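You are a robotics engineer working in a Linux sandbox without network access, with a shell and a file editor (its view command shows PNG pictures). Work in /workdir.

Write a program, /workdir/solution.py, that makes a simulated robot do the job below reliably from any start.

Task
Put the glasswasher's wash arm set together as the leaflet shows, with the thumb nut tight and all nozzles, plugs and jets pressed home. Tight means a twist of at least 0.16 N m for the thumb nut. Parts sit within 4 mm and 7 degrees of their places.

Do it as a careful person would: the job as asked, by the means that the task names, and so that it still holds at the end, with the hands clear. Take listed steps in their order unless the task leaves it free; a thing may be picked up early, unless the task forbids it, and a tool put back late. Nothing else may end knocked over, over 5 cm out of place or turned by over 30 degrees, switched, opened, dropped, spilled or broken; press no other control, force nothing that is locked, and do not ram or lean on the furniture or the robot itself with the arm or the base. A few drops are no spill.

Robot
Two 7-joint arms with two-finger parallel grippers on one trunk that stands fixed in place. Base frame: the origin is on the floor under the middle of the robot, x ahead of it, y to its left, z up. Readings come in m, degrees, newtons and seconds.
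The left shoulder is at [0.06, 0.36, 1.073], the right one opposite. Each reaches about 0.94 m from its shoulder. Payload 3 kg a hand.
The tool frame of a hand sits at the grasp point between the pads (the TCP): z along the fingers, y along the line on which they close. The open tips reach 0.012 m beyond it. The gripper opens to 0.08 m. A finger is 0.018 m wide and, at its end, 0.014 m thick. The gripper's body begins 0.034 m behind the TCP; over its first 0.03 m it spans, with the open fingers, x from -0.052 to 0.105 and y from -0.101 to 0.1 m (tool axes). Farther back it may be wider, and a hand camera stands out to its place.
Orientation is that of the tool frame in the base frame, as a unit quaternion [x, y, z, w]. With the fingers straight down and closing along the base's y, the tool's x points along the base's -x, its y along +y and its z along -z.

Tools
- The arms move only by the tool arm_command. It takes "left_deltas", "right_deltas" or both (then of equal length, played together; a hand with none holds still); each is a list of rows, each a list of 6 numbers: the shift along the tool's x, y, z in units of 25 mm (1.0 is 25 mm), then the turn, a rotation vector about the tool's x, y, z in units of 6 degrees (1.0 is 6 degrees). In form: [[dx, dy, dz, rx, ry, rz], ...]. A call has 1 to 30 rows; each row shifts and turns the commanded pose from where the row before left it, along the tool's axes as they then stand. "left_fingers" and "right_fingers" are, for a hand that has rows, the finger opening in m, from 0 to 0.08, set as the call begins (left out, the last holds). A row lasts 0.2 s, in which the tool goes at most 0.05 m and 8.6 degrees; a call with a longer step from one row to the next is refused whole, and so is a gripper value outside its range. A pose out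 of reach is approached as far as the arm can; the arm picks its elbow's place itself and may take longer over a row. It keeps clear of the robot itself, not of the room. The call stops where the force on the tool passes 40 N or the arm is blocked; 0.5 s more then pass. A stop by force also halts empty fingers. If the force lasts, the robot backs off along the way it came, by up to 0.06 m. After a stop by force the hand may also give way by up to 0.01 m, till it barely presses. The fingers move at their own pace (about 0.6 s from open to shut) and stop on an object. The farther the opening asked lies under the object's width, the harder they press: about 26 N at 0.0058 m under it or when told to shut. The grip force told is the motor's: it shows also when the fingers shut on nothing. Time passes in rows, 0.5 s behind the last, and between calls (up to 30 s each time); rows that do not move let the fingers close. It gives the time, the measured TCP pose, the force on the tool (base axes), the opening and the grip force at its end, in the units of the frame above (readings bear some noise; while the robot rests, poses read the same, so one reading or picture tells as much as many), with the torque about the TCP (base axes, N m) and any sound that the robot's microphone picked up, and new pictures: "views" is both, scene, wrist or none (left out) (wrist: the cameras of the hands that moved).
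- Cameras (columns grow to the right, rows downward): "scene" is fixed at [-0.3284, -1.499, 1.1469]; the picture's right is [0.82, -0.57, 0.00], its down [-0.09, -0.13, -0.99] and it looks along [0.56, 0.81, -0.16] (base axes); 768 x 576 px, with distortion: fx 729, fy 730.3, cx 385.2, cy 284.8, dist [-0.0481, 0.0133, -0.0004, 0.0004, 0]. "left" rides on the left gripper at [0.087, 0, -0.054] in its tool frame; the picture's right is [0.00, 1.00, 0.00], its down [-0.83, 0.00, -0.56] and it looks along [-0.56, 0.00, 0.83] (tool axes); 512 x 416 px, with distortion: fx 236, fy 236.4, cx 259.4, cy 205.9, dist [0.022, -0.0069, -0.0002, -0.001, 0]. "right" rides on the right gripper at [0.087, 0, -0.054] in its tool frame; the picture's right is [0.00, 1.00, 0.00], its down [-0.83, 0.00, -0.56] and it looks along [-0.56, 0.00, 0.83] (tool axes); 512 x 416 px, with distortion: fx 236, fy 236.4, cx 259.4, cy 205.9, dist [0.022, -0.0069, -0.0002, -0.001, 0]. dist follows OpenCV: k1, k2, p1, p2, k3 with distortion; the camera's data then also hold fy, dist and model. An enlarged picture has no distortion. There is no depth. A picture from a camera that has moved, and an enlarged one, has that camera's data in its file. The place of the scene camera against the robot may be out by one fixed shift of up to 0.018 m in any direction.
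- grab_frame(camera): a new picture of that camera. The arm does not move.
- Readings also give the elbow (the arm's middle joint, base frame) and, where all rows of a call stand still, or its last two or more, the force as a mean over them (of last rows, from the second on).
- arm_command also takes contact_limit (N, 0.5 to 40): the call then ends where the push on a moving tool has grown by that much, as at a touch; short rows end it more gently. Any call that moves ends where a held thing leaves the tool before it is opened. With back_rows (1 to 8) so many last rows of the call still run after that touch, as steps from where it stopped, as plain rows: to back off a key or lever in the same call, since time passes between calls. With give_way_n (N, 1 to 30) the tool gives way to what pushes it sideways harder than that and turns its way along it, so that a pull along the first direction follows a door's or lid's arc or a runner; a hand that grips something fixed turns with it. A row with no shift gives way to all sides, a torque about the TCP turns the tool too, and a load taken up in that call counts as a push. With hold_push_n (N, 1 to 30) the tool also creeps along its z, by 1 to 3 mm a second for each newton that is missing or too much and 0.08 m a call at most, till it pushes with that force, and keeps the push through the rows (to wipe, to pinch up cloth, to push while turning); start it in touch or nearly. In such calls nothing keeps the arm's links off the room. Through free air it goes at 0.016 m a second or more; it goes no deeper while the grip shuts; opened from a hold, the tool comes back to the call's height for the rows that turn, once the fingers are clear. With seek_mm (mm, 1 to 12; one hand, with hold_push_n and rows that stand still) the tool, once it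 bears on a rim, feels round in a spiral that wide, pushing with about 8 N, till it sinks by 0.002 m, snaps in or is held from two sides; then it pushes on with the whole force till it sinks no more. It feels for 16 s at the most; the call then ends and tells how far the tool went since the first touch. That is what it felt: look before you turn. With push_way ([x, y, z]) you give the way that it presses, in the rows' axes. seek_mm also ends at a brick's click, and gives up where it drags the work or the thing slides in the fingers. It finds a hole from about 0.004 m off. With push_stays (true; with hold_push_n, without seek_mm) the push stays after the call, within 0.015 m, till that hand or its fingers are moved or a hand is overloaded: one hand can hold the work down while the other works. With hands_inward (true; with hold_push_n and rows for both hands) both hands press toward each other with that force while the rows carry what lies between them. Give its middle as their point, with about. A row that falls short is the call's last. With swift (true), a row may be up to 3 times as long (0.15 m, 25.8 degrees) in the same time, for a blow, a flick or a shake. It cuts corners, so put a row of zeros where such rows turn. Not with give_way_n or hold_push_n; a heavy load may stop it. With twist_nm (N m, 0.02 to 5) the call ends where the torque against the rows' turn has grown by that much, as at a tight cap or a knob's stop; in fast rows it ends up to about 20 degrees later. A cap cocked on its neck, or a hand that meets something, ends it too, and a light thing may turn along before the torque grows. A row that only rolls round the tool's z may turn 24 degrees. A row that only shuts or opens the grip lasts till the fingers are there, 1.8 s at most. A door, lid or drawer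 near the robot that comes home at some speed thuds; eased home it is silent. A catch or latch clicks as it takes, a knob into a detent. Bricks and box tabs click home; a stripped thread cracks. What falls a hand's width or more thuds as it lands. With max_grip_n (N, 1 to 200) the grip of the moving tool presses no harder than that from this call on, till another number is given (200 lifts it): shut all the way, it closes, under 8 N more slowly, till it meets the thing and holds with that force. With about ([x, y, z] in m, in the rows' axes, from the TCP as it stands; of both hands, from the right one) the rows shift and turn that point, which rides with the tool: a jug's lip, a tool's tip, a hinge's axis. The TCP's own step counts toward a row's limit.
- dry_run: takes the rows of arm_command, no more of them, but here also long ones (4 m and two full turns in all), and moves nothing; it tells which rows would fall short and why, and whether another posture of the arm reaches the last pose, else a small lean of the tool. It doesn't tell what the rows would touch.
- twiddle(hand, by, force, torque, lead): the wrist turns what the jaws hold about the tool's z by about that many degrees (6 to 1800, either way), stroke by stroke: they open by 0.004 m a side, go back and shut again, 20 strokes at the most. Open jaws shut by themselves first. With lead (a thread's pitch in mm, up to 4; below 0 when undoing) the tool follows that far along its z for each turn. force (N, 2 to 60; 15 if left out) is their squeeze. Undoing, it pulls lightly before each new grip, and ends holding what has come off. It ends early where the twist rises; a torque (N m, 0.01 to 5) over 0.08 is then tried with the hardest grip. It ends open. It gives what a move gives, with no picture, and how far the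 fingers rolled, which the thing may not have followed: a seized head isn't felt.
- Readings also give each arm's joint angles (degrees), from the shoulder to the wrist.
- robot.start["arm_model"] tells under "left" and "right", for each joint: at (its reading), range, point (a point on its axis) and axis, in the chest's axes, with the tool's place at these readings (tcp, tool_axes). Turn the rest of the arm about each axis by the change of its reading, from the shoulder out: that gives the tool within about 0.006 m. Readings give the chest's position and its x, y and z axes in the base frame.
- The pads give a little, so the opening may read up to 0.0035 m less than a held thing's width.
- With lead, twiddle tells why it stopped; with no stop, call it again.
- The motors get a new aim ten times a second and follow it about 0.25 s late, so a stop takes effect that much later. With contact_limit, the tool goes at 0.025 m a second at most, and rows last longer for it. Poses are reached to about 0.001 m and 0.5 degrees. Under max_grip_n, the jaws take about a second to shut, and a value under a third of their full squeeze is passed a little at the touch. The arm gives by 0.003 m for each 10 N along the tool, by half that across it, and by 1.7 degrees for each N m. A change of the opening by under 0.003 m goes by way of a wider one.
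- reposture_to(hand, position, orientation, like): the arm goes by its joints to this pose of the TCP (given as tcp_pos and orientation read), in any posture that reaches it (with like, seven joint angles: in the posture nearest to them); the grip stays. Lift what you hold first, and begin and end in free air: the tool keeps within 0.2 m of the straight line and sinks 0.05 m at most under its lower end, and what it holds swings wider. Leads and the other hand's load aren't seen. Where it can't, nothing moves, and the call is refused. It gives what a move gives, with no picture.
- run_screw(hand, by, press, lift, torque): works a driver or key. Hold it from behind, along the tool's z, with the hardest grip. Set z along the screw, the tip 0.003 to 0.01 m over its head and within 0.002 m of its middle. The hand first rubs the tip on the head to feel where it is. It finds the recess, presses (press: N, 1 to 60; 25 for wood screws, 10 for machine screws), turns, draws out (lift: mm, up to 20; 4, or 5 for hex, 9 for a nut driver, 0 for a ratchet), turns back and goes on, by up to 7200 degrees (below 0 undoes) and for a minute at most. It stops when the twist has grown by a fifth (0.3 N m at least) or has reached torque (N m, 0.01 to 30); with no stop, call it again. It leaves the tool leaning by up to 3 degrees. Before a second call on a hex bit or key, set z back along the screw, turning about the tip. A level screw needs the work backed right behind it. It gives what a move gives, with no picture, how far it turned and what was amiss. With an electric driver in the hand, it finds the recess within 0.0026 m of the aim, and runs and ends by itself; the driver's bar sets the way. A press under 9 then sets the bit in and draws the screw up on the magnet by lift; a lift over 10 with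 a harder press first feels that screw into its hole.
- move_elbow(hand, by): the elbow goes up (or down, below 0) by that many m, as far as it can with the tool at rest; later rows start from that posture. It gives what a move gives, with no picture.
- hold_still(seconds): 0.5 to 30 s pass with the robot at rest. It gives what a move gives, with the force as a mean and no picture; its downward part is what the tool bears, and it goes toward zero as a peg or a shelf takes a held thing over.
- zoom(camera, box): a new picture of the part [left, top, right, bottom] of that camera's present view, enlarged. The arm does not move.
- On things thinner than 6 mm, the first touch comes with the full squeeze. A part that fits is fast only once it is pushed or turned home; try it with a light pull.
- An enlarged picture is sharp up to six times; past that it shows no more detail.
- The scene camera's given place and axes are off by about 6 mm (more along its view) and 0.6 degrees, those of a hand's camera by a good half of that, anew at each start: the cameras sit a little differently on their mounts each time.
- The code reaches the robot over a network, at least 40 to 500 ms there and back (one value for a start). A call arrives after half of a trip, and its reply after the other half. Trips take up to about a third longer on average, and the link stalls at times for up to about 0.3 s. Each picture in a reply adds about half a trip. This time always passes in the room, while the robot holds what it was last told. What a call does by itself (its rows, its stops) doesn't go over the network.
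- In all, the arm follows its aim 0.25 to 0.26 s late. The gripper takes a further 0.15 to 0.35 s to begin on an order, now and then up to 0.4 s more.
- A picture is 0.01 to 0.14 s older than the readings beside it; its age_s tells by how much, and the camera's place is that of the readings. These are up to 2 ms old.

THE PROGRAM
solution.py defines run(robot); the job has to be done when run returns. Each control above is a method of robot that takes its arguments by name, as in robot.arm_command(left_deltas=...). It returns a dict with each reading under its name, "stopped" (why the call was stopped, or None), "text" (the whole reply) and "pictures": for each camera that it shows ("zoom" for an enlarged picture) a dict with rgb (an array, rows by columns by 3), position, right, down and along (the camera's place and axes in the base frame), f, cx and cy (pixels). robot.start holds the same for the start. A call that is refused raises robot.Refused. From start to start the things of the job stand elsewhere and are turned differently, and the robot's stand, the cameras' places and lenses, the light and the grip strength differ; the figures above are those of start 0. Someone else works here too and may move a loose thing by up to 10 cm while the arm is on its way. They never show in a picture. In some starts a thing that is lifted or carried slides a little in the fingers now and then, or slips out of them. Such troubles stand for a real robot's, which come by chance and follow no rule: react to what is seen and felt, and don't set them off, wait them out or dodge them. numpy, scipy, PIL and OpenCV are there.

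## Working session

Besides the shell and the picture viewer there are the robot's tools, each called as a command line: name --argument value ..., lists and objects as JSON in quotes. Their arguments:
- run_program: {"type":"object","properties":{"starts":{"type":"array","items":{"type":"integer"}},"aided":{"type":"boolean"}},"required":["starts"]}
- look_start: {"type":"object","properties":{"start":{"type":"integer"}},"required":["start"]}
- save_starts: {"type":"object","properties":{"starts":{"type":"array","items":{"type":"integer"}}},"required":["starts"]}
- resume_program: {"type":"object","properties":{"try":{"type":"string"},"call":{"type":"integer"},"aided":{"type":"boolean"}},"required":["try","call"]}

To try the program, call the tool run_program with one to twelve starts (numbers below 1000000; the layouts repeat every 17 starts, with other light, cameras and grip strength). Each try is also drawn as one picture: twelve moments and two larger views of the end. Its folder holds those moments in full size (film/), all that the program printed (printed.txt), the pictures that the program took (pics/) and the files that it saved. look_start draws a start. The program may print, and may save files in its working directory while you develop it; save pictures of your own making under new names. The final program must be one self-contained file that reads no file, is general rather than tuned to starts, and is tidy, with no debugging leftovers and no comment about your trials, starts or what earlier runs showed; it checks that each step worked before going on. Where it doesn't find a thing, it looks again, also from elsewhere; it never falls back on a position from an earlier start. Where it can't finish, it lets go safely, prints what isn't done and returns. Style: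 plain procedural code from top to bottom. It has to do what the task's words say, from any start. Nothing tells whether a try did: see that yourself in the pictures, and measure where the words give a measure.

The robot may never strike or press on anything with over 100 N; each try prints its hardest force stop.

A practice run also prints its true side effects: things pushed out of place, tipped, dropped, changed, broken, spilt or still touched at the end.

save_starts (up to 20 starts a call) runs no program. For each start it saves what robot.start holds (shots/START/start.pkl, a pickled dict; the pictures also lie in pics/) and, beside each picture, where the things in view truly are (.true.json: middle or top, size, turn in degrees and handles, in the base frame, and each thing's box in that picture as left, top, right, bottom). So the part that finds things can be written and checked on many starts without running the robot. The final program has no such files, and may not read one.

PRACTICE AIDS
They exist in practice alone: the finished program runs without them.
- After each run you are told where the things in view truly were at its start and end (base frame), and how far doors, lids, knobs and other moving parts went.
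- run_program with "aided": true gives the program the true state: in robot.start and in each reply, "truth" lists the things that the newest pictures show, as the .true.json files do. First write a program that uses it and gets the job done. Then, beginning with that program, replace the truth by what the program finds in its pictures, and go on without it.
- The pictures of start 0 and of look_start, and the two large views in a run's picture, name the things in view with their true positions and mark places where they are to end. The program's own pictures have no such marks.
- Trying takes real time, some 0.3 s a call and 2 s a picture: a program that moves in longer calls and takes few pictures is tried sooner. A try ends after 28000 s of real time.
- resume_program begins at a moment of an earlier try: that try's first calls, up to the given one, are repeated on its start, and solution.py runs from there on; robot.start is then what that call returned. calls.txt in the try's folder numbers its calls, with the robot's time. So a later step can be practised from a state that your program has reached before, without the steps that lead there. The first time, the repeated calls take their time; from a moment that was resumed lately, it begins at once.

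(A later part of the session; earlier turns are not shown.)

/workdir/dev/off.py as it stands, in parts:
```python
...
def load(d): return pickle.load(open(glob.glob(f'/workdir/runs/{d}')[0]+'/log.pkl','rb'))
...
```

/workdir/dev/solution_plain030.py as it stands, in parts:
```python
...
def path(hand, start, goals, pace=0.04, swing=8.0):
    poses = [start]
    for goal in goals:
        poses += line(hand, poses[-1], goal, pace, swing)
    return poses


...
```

run_program --starts '[153,155,156,157,159,160,161,162,163,165,166,168]'

```text
start 153: the program ran to its end; ended at 1109 s after 526 calls; force stops 0; side effects: none; picture: runs/030_start153/film.png
truly, at the start (base frame, m): spindle hub middle [0.661, -0.055, 0.787], turned 34.0 degrees; intake strainer middle [0.855, 0.247, 0.75], turned 2.0 degrees; bearing ring middle [0.626, 0.432, 0.744], turned -178.0 degrees; bearing ring middle [0.474, 0.189, 0.744], turned 14.0 degrees; wash arm middle [0.571, 0.384, 0.767], turned -100.0 degrees; rinse arm middle [0.522, -0.036, 0.747], turned -89.0 degrees; thumb nut middle [0.754, 0.288, 0.758], turned 165.0 degrees; wash nozzle middle [0.6, -0.196, 0.752], turned -45.0 degrees; wash nozzle middle [0.548, -0.371, 0.756], turned 87.0 degrees; wash nozzle middle [0.565, -0.405, 0.756], turned -89.0 degrees; wash nozzle middle [0.875, -0.356, 0.752], turned 99.0 degrees; wash nozzle middle [0.511, -0.428, 0.756], turned -43.0 degrees; wash nozzle middle [0.718, -0.371, 0.756], turned -43.0 degrees; flushing plug middle [0.693, -0.206, 0.751], turned -31.0 degrees; flushing plug middle [0.499, -0.188, 0.751], turned -36.0 degrees; rinse jet middle [0.727, -0.435, 0.755], turned 135.0 degrees
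truly, at the end (base frame, m): spindle hub middle [0.662, -0.055, 0.787], turned 34.0 degrees; intake strainer middle [0.661, -0.054, 0.762], turned 48.0 degrees; bearing ring middle [0.662, -0.055, 0.816], turned 68.0 degrees; bearing ring middle [0.662, -0.055, 0.778], turned -60.0 degrees; wash arm middle [0.662, -0.055, 0.795], turned -67.0 degrees; rinse arm middle [0.661, -0.055, 0.805], turned -156.0 degrees; thumb nut middle [0.662, -0.055, 0.835], turned -126.0 degrees; wash nozzle middle [0.677, -0.092, 0.801], turned 7.0 degrees; wash nozzle middle [0.634, 0.008, 0.801], turned 124.0 degrees; wash nozzle middle [0.689, -0.118, 0.801], turned -22.0 degrees; wash nozzle middle [0.7, -0.145, 0.801], turned -178.0 degrees; wash nozzle middle [0.623, 0.035, 0.801], turned 26.0 degrees; wash nozzle middle [0.646, -0.018, 0.801], turned -5.0 degrees; flushing plug middle [0.713, -0.174, 0.8], turned 8.0 degrees; flushing plug middle [0.61, 0.064, 0.8], turned 17.0 degrees; rinse jet middle [0.715, -0.031, 0.815], turned 100.0 degrees
The wash arm set is together.

start 155: the program ran to its end; ended at 1208 s after 598 calls; force stops 0; side effects: none; picture: runs/030_start155/film.png
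truly, at the start (base frame, m): spindle hub middle [0.548, 0.037, 0.787], turned 73.0 degrees; intake strainer middle [0.674, 0.219, 0.754], turned 147.0 degrees; bearing ring middle [0.749, 0.003, 0.744], turned 26.0 degrees; bearing ring middle [0.464, 0.232, 0.744], turned -127.0 degrees; wash arm middle [0.628, 0.485, 0.753], turned 177.0 degrees; rinse arm middle [0.568, 0.332, 0.758], turned -173.0 degrees; thumb nut middle [0.702, 0.133, 0.754], turned -10.0 degrees; wash nozzle middle [0.622, -0.41, 0.756], turned 94.0 degrees; wash nozzle middle [0.699, 0.066, 0.752], turned 47.0 degrees; wash nozzle middle [0.556, -0.197, 0.756], turned 88.0 degrees; wash nozzle middle [0.603, -0.368, 0.756], turned 137.0 degrees; wash nozzle middle [0.711, -0.417, 0.756], turned -115.0 degrees; wash nozzle middle [0.727, -0.193, 0.756], turned 10.0 degrees; flushing plug middle [0.509, -0.326, 0.755], turned 0.0 degrees; flushing plug middle [0.632, -0.219, 0.756], turned -110.0 degrees; rinse jet middle [0.778, -0.189, 0.755], turned -30.0 degrees
truly, at the end (base frame, m): spindle hub middle [0.548, 0.037, 0.787], turned 73.0 degrees; intake strainer middle [0.547, 0.037, 0.762], turned -155.0 degrees; bearing ring middle [0.548, 0.037, 0.778], turned 113.0 degrees; bearing ring middle [0.548, 0.036, 0.816], turned 76.0 degrees; wash arm middle [0.548, 0.037, 0.795], turned 130.0 degrees; rinse arm middle [0.548, 0.036, 0.805], turned 38.0 degrees; thumb nut middle [0.548, 0.037, 0.835], turned 13.0 degrees; wash nozzle middle [0.611, -0.039, 0.8], turned 165.0 degrees; wash nozzle middle [0.522, 0.067, 0.801], turned 12.0 degrees; wash nozzle middle [0.573, 0.006, 0.8], turned 160.0 degrees; wash nozzle middle [0.592, -0.016, 0.801], turned -63.0 degrees; wash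 nozzle middle [0.485, 0.112, 0.8], turned -16.0 degrees; wash nozzle middle [0.503, 0.089, 0.8], turned 63.0 degrees; flushing plug middle [0.464, 0.136, 0.8], turned 85.0 degrees; flushing plug middle [0.631, -0.063, 0.801], turned -9.0 degrees; rinse jet middle [0.463, -0.031, 0.815], turned -37.0 degrees
Trouble: the strainer is not where it was.
Trouble: the hub is not where it was.
The wash arm set is together.

start 156: the program ran to its end; ended at 1855 s after 883 calls; force stops 0; side effects: none; picture: runs/030_start156/film.png
truly, at the start (base frame, m): spindle hub middle [0.593, 0.063, 0.787], turned 15.0 degrees; intake strainer middle [0.705, 0.285, 0.754], turned -90.0 degrees; bearing ring middle [0.582, 0.322, 0.748], turned 147.0 degrees; bearing ring middle [0.457, 0.098, 0.744], turned 93.0 degrees; wash arm middle [0.517, 0.376, 0.767], turned -123.0 degrees; rinse arm middle [0.536, 0.2, 0.752], turned -4.0 degrees; thumb nut middle [0.444, -0.077, 0.754], turned -117.0 degrees; wash nozzle middle [0.75, -0.431, 0.752], turned -122.0 degrees; wash nozzle middle [0.678, -0.296, 0.756], turned -138.0 degrees; wash nozzle middle [0.459, -0.362, 0.756], turned -66.0 degrees; wash nozzle middle [0.539, -0.229, 0.756], turned 145.0 degrees; wash nozzle middle [0.616, -0.143, 0.756], turned 50.0 degrees; wash nozzle middle [0.512, -0.142, 0.756], turned 42.0 degrees; flushing plug middle [0.471, -0.235, 0.755], turned 135.0 degrees; flushing plug middle [0.466, -0.173, 0.755], turned 73.0 degrees; rinse jet middle [0.418, -0.411, 0.751], turned -2.0 degrees
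truly, at the end (base frame, m): spindle hub middle [0.594, 0.063, 0.787], turned 15.0 degrees; intake strainer middle [0.593, 0.063, 0.762], turned -59.0 degrees; bearing ring middle [0.594, 0.063, 0.816], turned 80.0 degrees; bearing ring middle [0.594, 0.063, 0.778], turned 94.0 degrees; wash arm middle [0.594, 0.063, 0.795], turned -24.0 degrees; rinse arm middle [0.594, 0.064, 0.805], turned -113.0 degrees; thumb nut middle [0.594, 0.063, 0.835], turned 9.0 degrees; wash nozzle middle [0.504, 0.104, 0.8], turned -26.0 degrees; wash nozzle middle [0.656, 0.035, 0.801], turned 168.0 degrees; wash nozzle middle [0.683, 0.023, 0.8], turned 45.0 degrees; wash nozzle middle [0.531, 0.092, 0.8], turned -119.0 degrees; wash nozzle middle [0.63, 0.047, 0.801], turned -155.0 degrees; wash nozzle middle [0.557, 0.08, 0.8], turned -45.0 degrees; flushing plug middle [0.475, 0.117, 0.8], turned -159.0 degrees; flushing plug middle [0.712, 0.01, 0.799], turned -163.0 degrees; rinse jet middle [0.617, 0.117, 0.814], turned 51.0 degrees
Trouble: the rinse arm is not where it was.
Trouble: the jet did not go into its hole.
Trouble: the jet did not go into its hole.
The wash arm set is together.

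start 157: the program ran to its end; ended at 1146 s after 556 calls; force stops 0; side effects: none; picture: runs/030_start157/film.png
truly, at the start (base frame, m): spindle hub middle [0.608, -0.043, 0.787], turned -101.0 degrees; intake strainer middle [0.467, -0.003, 0.75], turned 88.0 degrees; bearing ring middle [0.671, -0.18, 0.744], turned -23.0 degrees; bearing ring middle [0.401, -0.019, 0.744], turned 68.0 degrees; wash arm middle [0.648, 0.328, 0.767], turned 174.0 degrees; rinse arm middle [0.519, 0.247, 0.756], turned -177.0 degrees; thumb nut middle [0.5, 0.111, 0.758], turned 78.0 degrees; wash nozzle middle [0.416, -0.192, 0.752], turned -124.0 degrees; wash nozzle middle [0.372, -0.53, 0.752], turned -69.0 degrees; wash nozzle middle [0.832, -0.336, 0.752], turned -4.0 degrees; wash nozzle middle [0.429, -0.152, 0.752], turned 49.0 degrees; wash nozzle middle [0.533, -0.431, 0.756], turned -43.0 degrees; wash nozzle middle [0.574, -0.584, 0.752], turned 92.0 degrees; flushing plug middle [0.612, -0.258, 0.751], turned 97.0 degrees; flushing plug middle [0.584, -0.51, 0.755], turned -115.0 degrees; rinse jet middle [0.379, -0.067, 0.751], turned 32.0 degrees
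truly, at the end (base frame, m): spindle hub middle [0.607, -0.043, 0.787], turned -101.0 degrees; intake strainer middle [0.606, -0.043, 0.762], turned 59.0 degrees; bearing ring middle [0.607, -0.042, 0.778], turned 40.0 degrees; bearing ring middle [0.607, -0.042, 0.816], turned -5.0 degrees; wash arm middle [0.607, -0.043, 0.795], turned 105.0 degrees; rinse arm middle [0.607, -0.043, 0.805], turned 15.0 degrees; thumb nut middle [0.607, -0.043, 0.835], turned 175.0 degrees; wash nozzle middle [0.596, -0.004, 0.801], turned -123.0 degrees; wash nozzle middle [0.633, -0.137, 0.801], turned 23.0 degrees; wash nozzle middle [0.625, -0.109, 0.801], turned 19.0 degrees; wash nozzle middle [0.618, -0.081, 0.8], turned 76.0 degrees; wash nozzle middle [0.589, 0.024, 0.801], turned -16.0 degrees; wash nozzle middle [0.581, 0.052, 0.8], turned -178.0 degrees; flushing plug middle [0.572, 0.083, 0.799], turned 112.0 degrees; flushing plug middle [0.642, -0.168, 0.8], turned -56.0 degrees; rinse jet middle [0.551, -0.057, 0.815], turned -15.0 degrees
The wash arm set is together.

start 159: the program ran to its end; ended at 1690 s after 879 calls; force stops 1, the hardest at 288 N; side effects: arms hub on the floor; arms ring1 on the floor; arms wash on the floor; arms rinse on the floor; arms nut on the floor; arms nozzle2 on the floor; picture: runs/030_start159/film.png
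truly, at the start (base frame, m): spindle hub middle [0.564, 0.064, 0.787], turned -67.0 degrees; intake strainer middle [0.603, 0.544, 0.75], turned -40.0 degrees; bearing ring middle [0.41, 0.137, 0.744], turned 9.0 degrees; bearing ring middle [0.671, 0.315, 0.748], turned 83.0 degrees; wash arm middle [0.474, 0.33, 0.765], turned 73.0 degrees; rinse arm middle [0.69, 0.358, 0.76], turned 15.0 degrees; thumb nut middle [0.597, 0.235, 0.758], turned 161.0 degrees; wash nozzle middle [0.652, -0.222, 0.756], turned 107.0 degrees; wash nozzle middle [0.392, 0.054, 0.752], turned 53.0 degrees; wash nozzle middle [0.659, -0.156, 0.756], turned 102.0 degrees; wash nozzle middle [0.494, -0.151, 0.756], turned -164.0 degrees; wash nozzle middle [0.569, -0.344, 0.756], turned 81.0 degrees; wash nozzle middle [0.357, -0.244, 0.752], turned -68.0 degrees; flushing plug middle [0.424, -0.294, 0.755], turned -54.0 degrees; flushing plug middle [0.375, -0.15, 0.751], turned 72.0 degrees; rinse jet middle [0.517, -0.083, 0.751], turned -124.0 degrees
truly, at the end (base frame, m): spindle hub middle [0.076, -0.313, 0.062], turned 173.0 degrees; intake strainer middle [0.085, -0.314, 0.079], turned -134.0 degrees; bearing ring middle [0.072, -0.308, 0.075], turned 130.0 degrees; bearing ring middle [0.061, -0.311, 0.035], turned 170.0 degrees; wash arm middle [0.072, -0.313, 0.054], turned -136.0 degrees; rinse arm middle [0.067, -0.312, 0.045], turned 127.0 degrees; thumb nut middle [0.052, -0.31, 0.019], turned 130.0 degrees; wash nozzle middle [0.022, -0.358, 0.068], turned 156.0 degrees; wash nozzle middle [0.042, -0.339, 0.061], turned -110.0 degrees; wash nozzle middle [0.098, -0.286, 0.038], turned -158.0 degrees; wash nozzle middle [0.137, -0.247, 0.019], turned 98.0 degrees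; wash nozzle middle [0.317, -0.225, 0.008], turned -41.0 degrees; flushing plug middle [0.16, -0.226, 0.014], turned 159.0 degrees; rinse jet middle [0.028, -0.268, 0.05], turned 141.0 degrees; rinse jet middle [0.421, -0.239, 0.75], turned 168.0 degrees; rinse jet middle [0.62, -0.217, 0.75], turned -51.0 degrees
Trouble: the wash arm is not where it was.
Trouble: the wash arm is not where it was.
Trouble: the wash arm is not where it was.
Trouble: the jet met something hard.
Trouble: the jet has slipped out of the fingers.
Trouble: the hub is not where it was.
Trouble: the hub is not where it was.
Trouble: the hub is not where it was.
Trouble: the hub is not where it was.
Trouble: the hub is not where it was.
Trouble: the hub is not where it was.
Trouble: the hub is not where it was.
Trouble: the hub is not where it was.
Trouble: the hub is not where it was.
Trouble: the hub is not where it was.
Stopped: too many attempts have failed.
Not fitted: 3 x jet.

start 160: the program ran to its end; ended at 1284 s after 613 calls; force stops 0; side effects: none; picture: runs/030_start160/film.png
truly, at the start (base frame, m): spindle hub middle [0.458, 0.099, 0.787], turned -92.0 degrees; intake strainer middle [0.57, 0.372, 0.754], turned 69.0 degrees; bearing ring middle [0.319, 0.036, 0.744], turned 138.0 degrees; bearing ring middle [0.398, 0.232, 0.744], turned -173.0 degrees; wash arm middle [0.506, 0.575, 0.764], turned 43.0 degrees; rinse arm middle [0.425, 0.328, 0.758], turned -76.0 degrees; thumb nut middle [0.321, 0.253, 0.754], turned -85.0 degrees; wash nozzle middle [0.331, -0.012, 0.752], turned 124.0 degrees; wash nozzle middle [0.532, -0.111, 0.756], turned 163.0 degrees; flushing plug middle [0.329, -0.084, 0.755], turned 124.0 degrees; rinse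 jet middle [0.373, -0.028, 0.751], turned -30.0 degrees; rinse jet middle [0.462, -0.021, 0.751], turned -58.0 degrees; wash arm set leaflet middle [0.716, 0.1, 0.873], turned -90.0 degrees; wash arm set parts tray middle [0.455, 0.405, 0.747], turned -90.0 degrees; wash arm set parts tray middle [0.455, -0.205, 0.748], turned -90.0 degrees
truly, at the end (base frame, m): spindle hub middle [0.458, 0.099, 0.787], turned -92.0 degrees; intake strainer middle [0.457, 0.099, 0.762], turned -66.0 degrees; bearing ring middle [0.458, 0.098, 0.816], turned 45.0 degrees; wash arm middle [0.458, 0.099, 0.795], turned -45.0 degrees; rinse arm middle [0.458, 0.099, 0.805], turned -137.0 degrees; thumb nut middle [0.458, 0.099, 0.835], turned 28.0 degrees; wash nozzle middle [0.43, 0.127, 0.8], turned -18.0 degrees; wash nozzle middle [0.506, 0.049, 0.8], turned -94.0 degrees; wash nozzle middle [0.409, 0.148, 0.8], turned -106.0 degrees; wash nozzle middle [0.486, 0.07, 0.801], turned -175.0 degrees; wash nozzle middle [0.526, 0.029, 0.8], turned -82.0 degrees; wash nozzle middle [0.389, 0.169, 0.801], turned 27.0 degrees; flushing plug middle [0.366, 0.191, 0.8], turned -177.0 degrees; flushing plug middle [0.549, 0.006, 0.8], turned -179.0 degrees; rinse jet middle [0.378, 0.025, 0.815], turned -92.0 degrees; rinse jet middle [0.415, 0.059, 0.814], turned -89.0 degrees
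Trouble: the rinse arm is not where it was.
Trouble: the rinse arm is not where it was.
Trouble: the rinse arm is not where it was.
The wash arm set is together.

start 161: the program ran to its end; ended at 1329 s after 616 calls; force stops 0; side effects: none; picture: runs/030_start161/film.png
truly, at the start (base frame, m): spindle hub middle [0.641, 0.053, 0.787], turned -89.0 degrees; intake strainer middle [0.716, 0.191, 0.75], turned 147.0 degrees; bearing ring middle [0.517, -0.025, 0.744], turned 40.0 degrees; bearing ring middle [0.692, 0.333, 0.748], turned 54.0 degrees; wash arm middle [0.629, 0.511, 0.763], turned -170.0 degrees; rinse arm middle [0.627, 0.279, 0.758], turned 90.0 degrees; thumb nut middle [0.489, 0.174, 0.754], turned 177.0 degrees; wash nozzle middle [0.51, -0.078, 0.752], turned 83.0 degrees; wash nozzle middle [0.503, -0.422, 0.747], turned -179.0 degrees; wash nozzle middle [0.744, -0.061, 0.752], turned 65.0 degrees; wash nozzle middle [0.456, -0.221, 0.752], turned -63.0 degrees; wash nozzle middle [0.689, -0.291, 0.756], turned 148.0 degrees; wash nozzle middle [0.516, -0.295, 0.756], turned -80.0 degrees; flushing plug middle [0.527, -0.133, 0.755], turned 33.0 degrees; flushing plug middle [0.784, -0.226, 0.755], turned -147.0 degrees; rinse jet middle [0.733, -0.094, 0.746], turned -178.0 degrees
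truly, at the end (base frame, m): spindle hub middle [0.641, 0.053, 0.787], turned -89.0 degrees; intake strainer middle [0.641, 0.053, 0.762], turned -33.0 degrees; bearing ring middle [0.641, 0.053, 0.778], turned 77.0 degrees; bearing ring middle [0.641, 0.053, 0.816], turned -7.0 degrees; wash arm middle [0.642, 0.053, 0.795], turned 159.0 degrees; rinse arm middle [0.641, 0.053, 0.805], turned 70.0 degrees; thumb nut middle [0.641, 0.053, 0.835], turned -165.0 degrees; wash nozzle middle [0.604, 0.067, 0.801], turned 180.0 degrees; wash nozzle middle [0.55, 0.087, 0.801], turned -54.0 degrees; wash nozzle middle [0.679, 0.038, 0.801], turned 131.0 degrees; wash nozzle middle [0.577, 0.077, 0.8], turned 6.0 degrees; wash nozzle middle [0.706, 0.028, 0.8], turned 114.0 degrees; wash nozzle middle [0.733, 0.018, 0.801], turned 18.0 degrees; flushing plug middle [0.52, 0.098, 0.8], turned 84.0 degrees; flushing plug middle [0.763, 0.007, 0.799], turned -62.0 degrees; rinse jet middle [0.604, -0.049, 0.815], turned 121.0 degrees
The wash arm set is together.

start 162: the program ran to its end; ended at 1471 s after 697 calls; force stops 0; side effects: none; picture: runs/030_start162/film.png
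truly, at the start (base frame, m): spindle hub middle [0.66, 0.05, 0.787], turned -90.0 degrees; intake strainer middle [0.631, 0.179, 0.75], turned -105.0 degrees; bearing ring middle [0.485, 0.119, 0.744], turned 99.0 degrees; bearing ring middle [0.541, 0.081, 0.744], turned -114.0 degrees; wash arm middle [0.698, 0.511, 0.765], turned -138.0 degrees; rinse arm middle [0.642, 0.318, 0.755], turned 21.0 degrees; thumb nut middle [0.725, 0.195, 0.754], turned 5.0 degrees; wash nozzle middle [0.764, -0.048, 0.752], turned -67.0 degrees; wash nozzle middle [0.559, -0.367, 0.756], turned -61.0 degrees; wash nozzle middle [0.502, -0.174, 0.756], turned 5.0 degrees; wash nozzle middle [0.483, -0.037, 0.752], turned -55.0 degrees; wash nozzle middle [0.772, -0.147, 0.756], turned -172.0 degrees; wash nozzle middle [0.535, -0.293, 0.756], turned 110.0 degrees; flushing plug middle [0.78, -0.286, 0.755], turned 0.0 degrees; flushing plug middle [0.666, -0.064, 0.751], turned -134.0 degrees; rinse jet middle [0.678, -0.429, 0.751], turned 72.0 degrees
truly, at the end (base frame, m): spindle hub middle [0.66, 0.05, 0.787], turned -90.0 degrees; intake strainer middle [0.66, 0.051, 0.762], turned 88.0 degrees; bearing ring middle [0.66, 0.05, 0.816], turned -16.0 degrees; bearing ring middle [0.66, 0.05, 0.778], turned -116.0 degrees; wash arm middle [0.66, 0.049, 0.795], turned 35.0 degrees; rinse arm middle [0.66, 0.05, 0.805], turned 125.0 degrees; thumb nut middle [0.66, 0.05, 0.835], turned 139.0 degrees; wash nozzle middle [0.58, -0.007, 0.801], turned 134.0 degrees; wash nozzle middle [0.74, 0.106, 0.801], turned -118.0 degrees; wash nozzle middle [0.717, 0.089, 0.801], turned -35.0 degrees; wash nozzle middle [0.693, 0.073, 0.801], turned -140.0 degrees; wash nozzle middle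 [0.627, 0.026, 0.801], turned 163.0 degrees; wash nozzle middle [0.604, 0.009, 0.801], turned 86.0 degrees; flushing plug middle [0.766, 0.125, 0.799], turned 126.0 degrees; flushing plug middle [0.554, -0.026, 0.8], turned -44.0 degrees; rinse jet middle [0.598, 0.138, 0.815], turned 155.0 degrees
Trouble: the nozzle is not where it was.
The wash arm set is together.

start 163: the program ran to its end; ended at 1507 s after 729 calls; force stops 0; side effects: none; picture: runs/030_start163/film.png
truly, at the start (base frame, m): spindle hub middle [0.453, 0.019, 0.787], turned -179.0 degrees; intake strainer middle [0.604, 0.209, 0.754], turned 147.0 degrees; bearing ring middle [0.315, 0.247, 0.744], turned -105.0 degrees; bearing ring middle [0.519, 0.247, 0.748], turned -153.0 degrees; wash arm middle [0.47, 0.479, 0.761], turned -167.0 degrees; rinse arm middle [0.505, 0.317, 0.759], turned 0.0 degrees; thumb nut middle [0.372, 0.144, 0.754], turned 25.0 degrees; wash nozzle middle [0.505, -0.284, 0.756], turned 121.0 degrees; wash nozzle middle [0.597, -0.121, 0.752], turned 12.0 degrees; wash nozzle middle [0.477, -0.514, 0.752], turned -145.0 degrees; wash nozzle middle [0.404, -0.474, 0.752], turned 42.0 degrees; wash nozzle middle [0.484, -0.231, 0.756], turned 112.0 degrees; wash nozzle middle [0.627, -0.383, 0.756], turned 177.0 degrees; flushing plug middle [0.34, -0.137, 0.751], turned -165.0 degrees; flushing plug middle [0.555, -0.129, 0.751], turned 77.0 degrees; rinse jet middle [0.536, -0.091, 0.751], turned 71.0 degrees
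truly, at the end (base frame, m): spindle hub middle [0.453, 0.019, 0.787], turned -179.0 degrees; intake strainer middle [0.453, 0.019, 0.762], turned 176.0 degrees; bearing ring middle [0.453, 0.019, 0.816], turned 164.0 degrees; wash arm middle [0.453, 0.019, 0.795], turned 150.0 degrees; rinse arm middle [0.453, 0.019, 0.805], turned -119.0 degrees; thumb nut middle [0.453, 0.019, 0.835], turned 123.0 degrees; wash nozzle middle [0.513, -0.016, 0.801], turned -149.0 degrees; wash nozzle middle [0.488, -0.002, 0.801], turned 101.0 degrees; wash nozzle middle [0.369, 0.068, 0.801], turned -38.0 degrees; wash nozzle middle [0.538, -0.031, 0.8], turned 160.0 degrees; wash nozzle middle [0.419, 0.039, 0.801], turned 172.0 degrees; wash nozzle middle [0.394, 0.053, 0.801], turned -50.0 degrees; flushing plug middle [0.566, -0.047, 0.801], turned -121.0 degrees; flushing plug middle [0.341, 0.084, 0.801], turned 125.0 degrees; rinse jet middle [0.481, 0.07, 0.815], turned 70.0 degrees; rinse jet middle [0.401, -0.076, 0.815], turned 133.0 degrees
Trouble: the plug did not go into its hole.
The wash arm set is together.

start 165: the program ran to its end; ended at 1647 s after 853 calls; force stops 0; side effects: none; picture: runs/030_start165/film.png
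truly, at the start (base frame, m): spindle hub middle [0.499, -0.065, 0.787], turned -91.0 degrees; intake strainer middle [0.622, 0.22, 0.754], turned -104.0 degrees; bearing ring middle [0.352, -0.077, 0.744], turned -179.0 degrees; bearing ring middle [0.309, 0.147, 0.744], turned -79.0 degrees; wash arm middle [0.38, 0.285, 0.764], turned -71.0 degrees; rinse arm middle [0.469, 0.163, 0.759], turned 91.0 degrees; thumb nut middle [0.36, 0.052, 0.754], turned -109.0 degrees; wash nozzle middle [0.427, -0.399, 0.756], turned 100.0 degrees; wash nozzle middle [0.475, -0.394, 0.756], turned 136.0 degrees; wash nozzle middle [0.575, -0.205, 0.752], turned -152.0 degrees; wash nozzle middle [0.573, -0.317, 0.756], turned 96.0 degrees; wash nozzle middle [0.659, -0.467, 0.756], turned -70.0 degrees; wash nozzle middle [0.465, -0.548, 0.752], turned 162.0 degrees; flushing plug middle [0.376, -0.171, 0.751], turned 24.0 degrees; flushing plug middle [0.624, -0.153, 0.751], turned 92.0 degrees; rinse jet middle [0.458, -0.244, 0.755], turned -48.0 degrees
truly, at the end (base frame, m): spindle hub middle [0.499, -0.065, 0.787], turned -91.0 degrees; intake strainer middle [0.498, -0.065, 0.762], turned -71.0 degrees; bearing ring middle [0.499, -0.065, 0.778], turned -162.0 degrees; bearing ring middle [0.499, -0.065, 0.816], turned -175.0 degrees; wash arm middle [0.499, -0.065, 0.795], turned -19.0 degrees; rinse arm middle [0.499, -0.065, 0.805], turned 71.0 degrees; thumb nut middle [0.499, -0.065, 0.835], turned -55.0 degrees; wash nozzle middle [0.407, -0.032, 0.8], turned -143.0 degrees; wash nozzle middle [0.564, -0.088, 0.8], turned -107.0 degrees; wash nozzle middle [0.461, -0.052, 0.801], turned -95.0 degrees; wash nozzle middle [0.537, -0.078, 0.801], turned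 -146.0 degrees; wash nozzle middle [0.434, -0.042, 0.801], turned 75.0 degrees; wash nozzle middle [0.592, -0.098, 0.801], turned -54.0 degrees; flushing plug middle [0.622, -0.108, 0.799], turned 4.0 degrees; flushing plug middle [0.377, -0.022, 0.799], turned -121.0 degrees; rinse jet middle [0.519, -0.01, 0.815], turned -25.0 degrees
Trouble: the thumb nut did not find the spindle.
Trouble: the nozzle is not where it was.
The wash arm set is together.

start 166: the program ran to its end; ended at 1205 s after 611 calls; force stops 0; side effects: none; picture: runs/030_start166/film.png
truly, at the start (base frame, m): spindle hub middle [0.606, 0.101, 0.787], turned 173.0 degrees; intake strainer middle [0.453, 0.103, 0.75], turned 90.0 degrees; bearing ring middle [0.428, 0.029, 0.744], turned -52.0 degrees; bearing ring middle [0.554, 0.247, 0.748], turned 70.0 degrees; wash arm middle [0.602, 0.508, 0.764], turned 13.0 degrees; thumb nut middle [0.575, 0.315, 0.758], turned -94.0 degrees; wash nozzle middle [0.616, -0.448, 0.752], turned -47.0 degrees; wash nozzle middle [0.534, -0.049, 0.752], turned 92.0 degrees; wash nozzle middle [0.519, -0.012, 0.752], turned -157.0 degrees; wash nozzle middle [0.412, -0.07, 0.752], turned 37.0 degrees; wash nozzle middle [0.555, -0.207, 0.756], turned -141.0 degrees; wash nozzle middle [0.78, -0.229, 0.747], turned 116.0 degrees; flushing plug middle [0.402, -0.313, 0.755], turned -145.0 degrees; flushing plug middle [0.677, -0.457, 0.751], turned -115.0 degrees; rinse jet middle [0.566, -0.313, 0.755], turned 130.0 degrees; rinse jet middle [0.596, -0.286, 0.755], turned 3.0 degrees
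truly, at the end (base frame, m): spindle hub middle [0.606, 0.101, 0.787], turned 173.0 degrees; intake strainer middle [0.606, 0.101, 0.762], turned 90.0 degrees; bearing ring middle [0.606, 0.101, 0.816], turned -80.0 degrees; bearing ring middle [0.606, 0.101, 0.778], turned 67.0 degrees; wash arm middle [0.606, 0.101, 0.795], turned -59.0 degrees; rinse arm middle [0.606, 0.101, 0.805], turned 32.0 degrees; thumb nut middle [0.606, 0.101, 0.835], turned -11.0 degrees; wash nozzle middle [0.657, 0.018, 0.8], turned 44.0 degrees; wash nozzle middle [0.585, 0.135, 0.801], turned 154.0 degrees; wash nozzle middle [0.627, 0.067, 0.801], turned -96.0 degrees; wash nozzle middle [0.642, 0.042, 0.801], turned 70.0 degrees; wash nozzle middle [0.57, 0.16, 0.8], turned -65.0 degrees; wash nozzle middle [0.555, 0.185, 0.801], turned -129.0 degrees; flushing plug middle [0.674, -0.01, 0.8], turned -84.0 degrees; flushing plug middle [0.538, 0.212, 0.8], turned -24.0 degrees; rinse jet middle [0.515, 0.044, 0.814], turned 161.0 degrees
Trouble: the fingers met something on their way down.
The wash arm set is together.

start 168: the program ran to its end; ended at 1299 s after 563 calls; force stops 0; side effects: none; picture: runs/030_start168/film.png
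truly, at the start (base frame, m): spindle hub middle [0.414, -0.035, 0.787], turned -68.0 degrees; intake strainer middle [0.658, 0.219, 0.754], turned 101.0 degrees; bearing ring middle [0.55, 0.269, 0.748], turned -84.0 degrees; bearing ring middle [0.567, -0.034, 0.744], turned -23.0 degrees; wash arm middle [0.536, 0.474, 0.764], turned 131.0 degrees; rinse arm middle [0.555, 0.317, 0.759], turned 0.0 degrees; thumb nut middle [0.58, 0.216, 0.758], turned 29.0 degrees; wash nozzle middle [0.626, -0.191, 0.756], turned -102.0 degrees; wash nozzle middle [0.667, -0.394, 0.756], turned 124.0 degrees; wash nozzle middle [0.782, -0.434, 0.752], turned -11.0 degrees; wash nozzle middle [0.481, -0.311, 0.756], turned -77.0 degrees; wash nozzle middle [0.566, 0.026, 0.752], turned -144.0 degrees; wash nozzle middle [0.55, -0.122, 0.752], turned -51.0 degrees; flushing plug middle [0.355, -0.206, 0.751], turned -70.0 degrees; flushing plug middle [0.605, -0.112, 0.751], turned 172.0 degrees; rinse jet middle [0.562, -0.448, 0.751], turned 148.0 degrees
truly, at the end (base frame, m): spindle hub middle [0.414, -0.035, 0.787], turned -68.0 degrees; intake strainer middle [0.414, -0.035, 0.762], turned 146.0 degrees; bearing ring middle [0.414, -0.035, 0.816], turned -154.0 degrees; bearing ring middle [0.414, -0.035, 0.778], turned -9.0 degrees; wash arm middle [0.414, -0.035, 0.795], turned 138.0 degrees; rinse arm middle [0.414, -0.035, 0.805], turned -132.0 degrees; thumb nut middle [0.414, -0.035, 0.835], turned 86.0 degrees; wash nozzle middle [0.363, 0.012, 0.801], turned -64.0 degrees; wash nozzle middle [0.486, -0.101, 0.801], turned 144.0 degrees; wash nozzle middle [0.342, 0.031, 0.801], turned 67.0 degrees; wash nozzle middle [0.465, -0.082, 0.801], turned 31.0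 degrees; wash nozzle middle [0.443, -0.062, 0.801], turned -125.0 degrees; wash nozzle middle [0.384, -0.008, 0.8], turned 55.0 degrees; flushing plug middle [0.318, 0.053, 0.8], turned 8.0 degrees; flushing plug middle [0.51, -0.123, 0.799], turned -111.0 degrees; rinse jet middle [0.487, 0.045, 0.814], turned -58.0 degrees
Trouble: the rinse arm is not on the spindle.
The wash arm set is together.
```

```bash
cd /workdir; ls runs/030_start159/film; python3 - <<'E'
import glob,json,os
d='runs/030_start159/'
calls=[l.split() for l in open(d+'calls.txt') if l.strip()]
print([c for c in calls if len(c)>4])
z=[c for c in calls if c[3]=='zoom']
p=sorted(glob.glob(d+'pics/*_zoom.json'),key=lambda s:int(os.path.basename(s).split('_')[0]))
print(len(z),len(p))
for c,f in zip(z,p):
    if 560<int(c[0])<720: print(c[:2],os.path.basename(f)[:3],json.load(open(f))['position'])
E
```

```text
00_0s.png
01_31s.png
02_90s.png
03_135s.png
04_197s.png
05_312s.png
06_565s.png
07_869s.png
08_1017s.png
09_1190s.png
10_1468s.png
11_1690s.png
[]
363 363
['563', '1184.3'] 616 [0.4939, -0.1671, 0.8705]
['568', '1191.4'] 622 [0.4948, -0.168, 0.8178]
['571', '1196.0'] 625 [0.4604, -0.0456, 0.9224]
['575', '1200.3'] 629 [0.4649, -0.0441, 0.8944]
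['580', '1212.1'] 634 [0.463, -0.0465, 0.88]
['588', '1233.5'] 642 [0.4218, 0.0261, 0.8688]
['593', '1240.3'] 647 [0.4242, 0.0297, 0.8164]
['598', '1253.7'] 653 [0.6578, 0.1735, 0.9228]
['602', '1258.0'] 657 [0.6603, 0.1696, 0.8956]
['607', '1270.5'] 662 [0.48, 0.3185, 1.2161]
['608', '1271.0'] 663 [0.48, 0.3185, 1.2161]
['609', '1271.5'] 664 [0.48, 0.3184, 1.2161]
['610', '1271.9'] 665 [0.48, 0.3184, 1.2161]
['612', '1275.3'] 667 [0.4805, 0.0737, 1.2203]
['613', '1275.8'] 668 [0.4804, 0.0737, 1.2203]
['614', '1276.3'] 669 [0.4805, 0.0738, 1.2203]
['615', '1276.8'] 670 [0.4805, 0.0738, 1.2203]
['617', '1280.2'] 672 [0.5012, -0.2812, 1.222]
['618', '1280.8'] 673 [0.5012, -0.2812, 1.222]
['619', '1281.3'] 674 [0.5012, -0.2812, 1.222]
['620', '1282.0'] 675 [0.5012, -0.2812, 1.222]
['622', '1285.2'] 677 [0.484, -0.0299, 1.2212]
['623', '1285.6'] 678 [0.484, -0.03, 1.2213]
['624', '1286.1'] 679 [0.484, -0.03, 1.2213]
['625', '1286.6'] 680 [0.484, -0.03, 1.2213]
['629', '1300.2'] 684 [0.6185, 0.1221, 0.9634]
['631', '1306.2'] 686 [0.4886, 0.0159, 0.9634]
['634', '1313.7'] 689 [0.4479, 0.403, 1.2183]
['635', '1314.2'] 690 [0.4479, 0.403, 1.2183]
['636', '1314.7'] 691 [0.4479, 0.403, 1.2183]
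['637', '1315.2'] 692 [0.4479, 0.403, 1.2183]
['639', '1318.5'] 694 [0.4268, 0.151, 1.2213]
['640', '1319.0'] 695 [0.4267, 0.1511, 1.2214]
['641', '1319.5'] 696 [0.4267, 0.1511, 1.2214]
['642', '1320.0'] 698 [0.4267, 0.1511, 1.2213]
['644', '1323.5'] 700 [0.4146, -0.2194, 1.2206]
['645', '1324.0'] 701 [0.4146, -0.2194, 1.2206]
['646', '1324.5'] 702 [0.4146, -0.2195, 1.2206]
['647', '1325.0'] 703 [0.4146, -0.2195, 1.2206]
['649', '1328.2'] 705 [0.4313, 0.0464, 1.2191]
['650', '1328.8'] 706 [0.4313, 0.0464, 1.2192]
['651', '1329.5'] 707 [0.4313, 0.0464, 1.2192]
['652', '1330.0'] 708 [0.4313, 0.0464, 1.2192]
['656', '1344.1'] 712 [0.6231, 0.1261, 0.9632]
['658', '1350.0'] 714 [0.4894, 0.0156, 0.9627]
['661', '1356.1'] 717 [0.4356, 0.3136, 1.2197]
['662', '1356.6'] 718 [0.4356, 0.3136, 1.2197]
['663', '1357.1'] 719 [0.4356, 0.3136, 1.2197]
['664', '1357.6'] 720 [0.4356, 0.3136, 1.2197]
['666', '1360.8'] 722 [0.4161, 0.0546, 1.222]
['667', '1361.3'] 723 [0.416, 0.0546, 1.222]
['668', '1361.8'] 724 [0.416, 0.0546, 1.222]
['669', '1362.2'] 725 [0.416, 0.0546, 1.222]
['671', '1365.5'] 727 [0.3997, -0.3118, 1.2213]
['672', '1366.0'] 728 [0.3997, -0.3117, 1.2213]
['673', '1366.4'] 729 [0.3997, -0.3117, 1.2213]
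['674', '1366.9'] 730 [0.3997, -0.3117, 1.2214]
['676', '1370.2'] 732 [0.4163, -0.0443, 1.2205]
['677', '1370.7'] 733 [0.4163, -0.0444, 1.2205]
['678', '1371.1'] 734 [0.4163, -0.0444, 1.2205]
['679', '1371.6'] 735 [0.4163, -0.0444, 1.2205]
['683', '1384.4'] 739 [0.6208, 0.1237, 0.9614]
['685', '1390.4'] 742 [0.488, 0.0151, 0.9629]
['688', '1397.2'] 745 [0.5085, 0.3685, 1.2164]
['689', '1397.8'] 746 [0.5085, 0.3684, 1.2165]
['690', '1398.2'] 747 [0.5085, 0.3684, 1.2164]
['691', '1398.7'] 748 [0.5085, 0.3684, 1.2164]
['693', '1401.9'] 750 [0.4888, 0.1155, 1.2194]
['694', '1402.4'] 751 [0.4888, 0.1156, 1.2194]
['695', '1402.9'] 752 [0.4889, 0.1156, 1.2194]
['696', '1403.4'] 753 [0.4888, 0.1156, 1.2194]
['698', '1406.8'] 755 [0.4741, -0.2537, 1.2232]
['699', '1407.3'] 756 [0.4741, -0.2536, 1.2232]
['700', '1407.9'] 757 [0.4741, -0.2537, 1.2232]
['701', '1408.4'] 758 [0.4741, -0.2537, 1.2232]
['703', '1411.8'] 760 [0.4899, 0.0157, 1.219]
['704', '1412.4'] 761 [0.4899, 0.0157, 1.219]
['705', '1413.0'] 762 [0.4899, 0.0157, 1.219]
['706', '1413.4'] 763 [0.4899, 0.0157, 1.219]
['710', '1426.7'] 767 [0.6206, 0.1237, 0.9624]
['714', '1437.5'] 771 [0.4922, 0.0136, 0.9585]
['717', '1444.2'] 774 [0.4151, 0.3735, 1.2207]
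['718', '1444.7'] 775 [0.4151, 0.3735, 1.2207]
['719', '1445.2'] 776 [0.4151, 0.3735, 1.2207]
```

View /workdir/runs/030_start159/film.png

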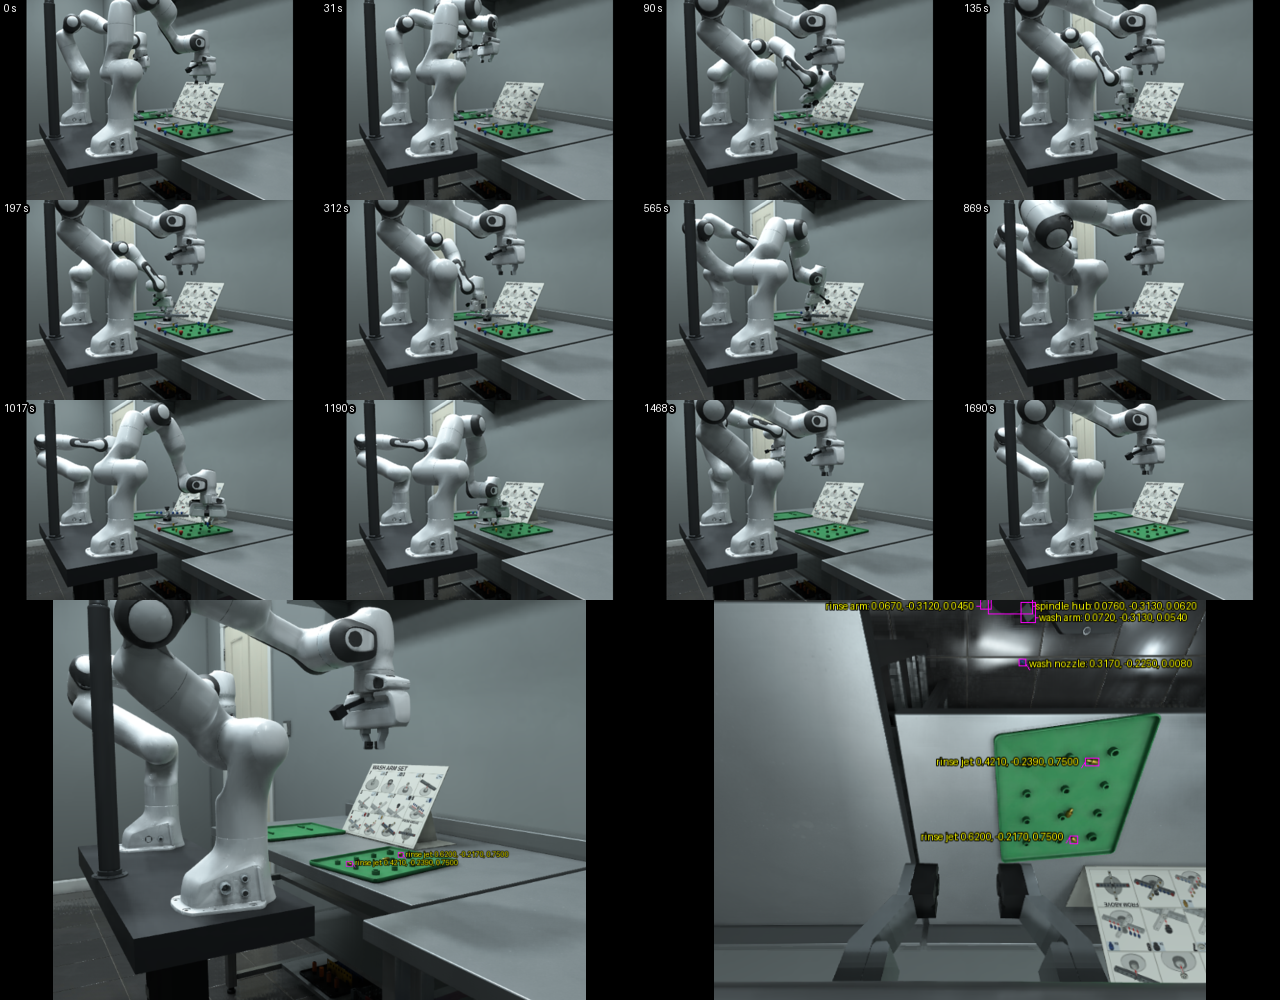

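```bash
cd /workdir; md5sum solution.py; sed -n 574,607p runs/030_start159/calls.txt | tr '\n' ';'; python3 - <<'E'
import cv2,numpy as np,json
d='runs/030_start159/pics/'
ims=[]
for n in (629,634,647,653,657,667):
    im=cv2.resize(cv2.imread(f'{d}{n}_zoom.png'),(640,520)); cv2.putText(im,str(n),(5,25),0,.8,(0,0,255),2); ims.append(im)
    print(n,json.load(open(f'{d}{n}_zoom.json')))
cv2.imwrite('pics/hard159.png',np.vstack([np.hstack(ims[:3]),np.hstack(ims[3:])]))
E
grep -l "passed its limit" runs/*/log.txt; for f in $(grep -l "passed its limit" runs/0[12]*/log.txt); do echo == $f; grep -B2 -A1 "passed its limit" $f | cut -c1-330 | head -8; done
```

```text
41b636aea1521cf28b603606632489af  solution.py
574 1200.0 s arm_command;575 1200.3 s zoom;576 1202.5 s arm_command;577 1207.4 s arm_command;578 1209.2 s arm_command;579 1211.8 s arm_command;580 1212.1 s zoom;581 1215.1 s arm_command;582 1217.8 s arm_command;583 1219.5 s arm_command;584 1221.2 s arm_command;585 1224.4 s arm_command;586 1228.7 s arm_command;587 1233.2 s arm_command;588 1233.5 s zoom;589 1235.3 s arm_command;590 1236.6 s arm_command;591 1238.5 s arm_command;592 1240.0 s arm_command;593 1240.3 s zoom;594 1242.2 s arm_command;595 1246.3 s arm_command;596 1248.9 s reposture_to;597 1253.4 s arm_command;598 1253.7 s zoom;599 1255.2 s arm_command;600 1256.4 s arm_command;601 1257.7 s arm_command;602 1258.0 s zoom;603 1260.2 s arm_command;604 1263.0 s arm_command;605 1267.1 s arm_command;606 1270.1 s arm_command;607 1270.5 s zoom;629 {'position': [0.4649, -0.0441, 0.8944], 'right': [-0.7353, 0.6777, 0.0024], 'down': [0.5642, 0.6103, 0.556], 'along': [0.3753, 0.4101, -0.8312], 'f': 591.8, 'cx': 247.9, 'cy': 10.4, 'age_s': 0.044}
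634 {'position': [0.463, -0.0465, 0.88], 'right': [-0.7348, 0.6783, -0.0033], 'down': [0.5447, 0.5931, 0.593], 'along': [0.4042, 0.4339, -0.8052], 'f': 591.8, 'cx': 247.9, 'cy': 10.4, 'age_s': 0.034}
647 {'position': [0.4242, 0.0297, 0.8164], 'right': [0.9662, -0.2577, -0.0025], 'down': [-0.2119, -0.7999, 0.5615], 'along': [-0.1468, -0.5421, -0.8274], 'f': 1163.6, 'cx': 272.5, 'cy': -155.4, 'age_s': 0.043}
653 {'position': [0.6578, 0.1735, 0.9228], 'right': [0.7441, -0.6681, 0.0031], 'down': [-0.5492, -0.6091, 0.5722], 'along': [-0.3804, -0.4275, -0.8201], 'f': 408.9, 'cx': 261.2, 'cy': 86.7, 'age_s': 0.027}
657 {'position': [0.6603, 0.1696, 0.8956], 'right': [0.7386, -0.6742, 0.0022], 'down': [-0.5636, -0.6155, 0.5508], 'along': [-0.37, -0.4081, -0.8345], 'f': 609.5, 'cx': 262.9, 'cy': 8.2, 'age_s': 0.024}
667 {'position': [0.4805, 0.0737, 1.2203], 'right': [0.0014, 1.0, -0.0026], 'down': [0.9108, -0.0003, 0.4127], 'along': [0.4127, -0.003, -0.9108], 'f': 570.8, 'cx': 514.8, 'cy': 491.1, 'age_s': 0.031}
runs/016_start21/log.txt
runs/016_start33/log.txt
runs/017_start37/log.txt
runs/018_start62/log.txt
== runs/016_start21/log.txt
  < peg_over_hole (P[608.1, -44.2, 798.3]z[0.001, 0.0, 1.0]y-154.6, [-0.0004, 0.0013, 0.0032], [0.0318, 0.0039, 0.1144]) 0.3s
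  #385 t=763.6  n=2 | l p[501.8, -95.1, 827.9] F[-0.5, 0.5, -0.9] T[0.02, 0.0, -0.03] w11.2 g26.5 q[65, 44, -4, 104, -80, 70, -35] 
  #386 t=765.5  n=5 contact_limit=3 | l p[502.0, -95.1, 821.8] F[0.2, 0.5, 0.2] T[-0.01, 0.02, -0.03] w11.4 g26.9 q[65, 44, -4, 104, -79, 70, -35] stopped in row 5 (right hand): the force on the tool passed its limit at 40 N (the readings are from after the stop); the commanded pose is now the measured one the right wrist leant 
  #387 t=780.1  n=5 hold_push_n=12 seek_mm=3 push_way=(-0.9417, 0.0046, 0.3364) | l p[506.1, -92.5, 764.3] F[-0.3, -0.4, -0.6] T[-0.02, 0.01, 0.02] w11.4 g27.2 q[60, 48, -3, 103, -82, 59, -33] stopped in row 5 (left hand): it sank and bears again, or is held from two sides; the commanded pose is now the measured one the left too
== runs/016_start33/log.txt
  < peg_over_hole (P[643.5, 0.3, 798.3]z[0.003, 0.002, 1.0]y33.8, [-0.0015, 0.0003, 0.003], [-0.1058, 0.0257, -0.0098]) 0.4s
  #431 t=794.5  n=2 | r p[583.7, -35.4, 835.6] F[-0.7, 0.5, -0.4] T[0.02, 0.0, 0.01] w10.8 g36.9 q[-34, 60, 64, 126, -144, 49, 106] 
  #432 t=797.3  n=15 contact_limit=3 | r p[596.1, -16.8, 866.3] F[0.3, 0.2, -0.6] T[0.02, -0.07, 0.02] w11.2 g36.8 q[-33, 58, 66, 125, -150, 49, 102] stopped in row 11 (right hand): the force on the tool passed its limit at 130 N (the readings are from after the stop); the commanded pose is now the measured one stops so far: 1, 
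  #433 t=799.6  n=9 hold_push_n=3 push_way=(0.8372, 0.14, 0.5287) | r p[596.7, -16.2, 858.1] F[0.6, -0.1, -0.4] T[0.02, 0.01, -0.03] w11.2 g37.3 q[-32, 59, 65, 125, -152, 49, 103]  stops so far: 1, the hardest at 130 N
== runs/017_start37/log.txt
  #170 t=377.3  n=2 | l p[657.6, 259.9, 785.4] F[0.0, 0.7, -0.2] T[0.05, 0.01, 0.0] w30.3 g0.0 q[30, 38, -20, 113, 25, 33, -14] 
  #171 t=378.7  n=2 | l p[657.7, 260.1, 779.8] F[0.2, -0.5, 0.3] T[0.02, -0.02, 0.01] w30.3 g0.1 q[30, 39, -20, 113, 26, 32, -14] 
  #172 t=380.6  n=6 contact_limit=5 | l p[658.5, 259.4, 766.9] F[-0.8, -0.1, 1.0] T[0.0, 0.01, 0.01] w30.3 g0.1 q[29, 41, -19, 112, 26, 31, -14] stopped in row 5 (left hand): the force on the tool passed its limit at 40 N (the readings are from after the stop); the commanded pose is now the measured one stops so far: 1, the hard
  #173 t=382.2  n=7 contact_limit=4 | l p[658.3, 259.4, 766.9] F[0.3, -0.1, 0.6] T[0.0, 0.0, 0.03] w30.3 g0.1 q[29, 40, -19, 112, 26, 31, -14] stopped in row 3 (left hand): the force on the tool changed by as much as was asked; the commanded pose now lies on the row's line, as far along as the tool got stops so far: 1, the harde
== runs/018_start62/log.txt
  > dip_in right P[410.9, 35.4, 803.2]z[-0.0, -0.0, 1.0]y-14.0 [-0.8563, -0.5165, 0.0] 1
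   #458 t=1076.6  n=4 | r p[412.7, 35.7, 834.4] F[0.2, -0.5, 0.1] T[-0.01, 0.0, 0.01] w11.6 g20.9 q[57, 20, -8, 133, 3, 25, 16] 
   #459 t=1079.2  n=21 contact_limit=3 | r p[412.7, 37.3, 831.0] F[-0.3, 0.3, -0.8] T[-0.03, 0.05, 0.01] w11.5 g21.0 q[57, 21, -8, 133, 4, 24, 16] stopped in row 9 (right hand): the force on the tool passed its limit at 40 N (the readings are from after the stop); the commanded pose is now the measured one stops so far: 1, the h
   #460 t=1081.9  n=9 hold_push_n=4 push_way=(0.0459, 0.0064, 0.9989) | r p[412.3, 36.9, 821.9] F[-0.4, -0.9, 2.4] T[-0.05, -0.04, -0.02] w11.5 g21.0 q[57, 22, -8, 133, 4, 23, 16]  stops so far: 1, the hardest at 40 N
```

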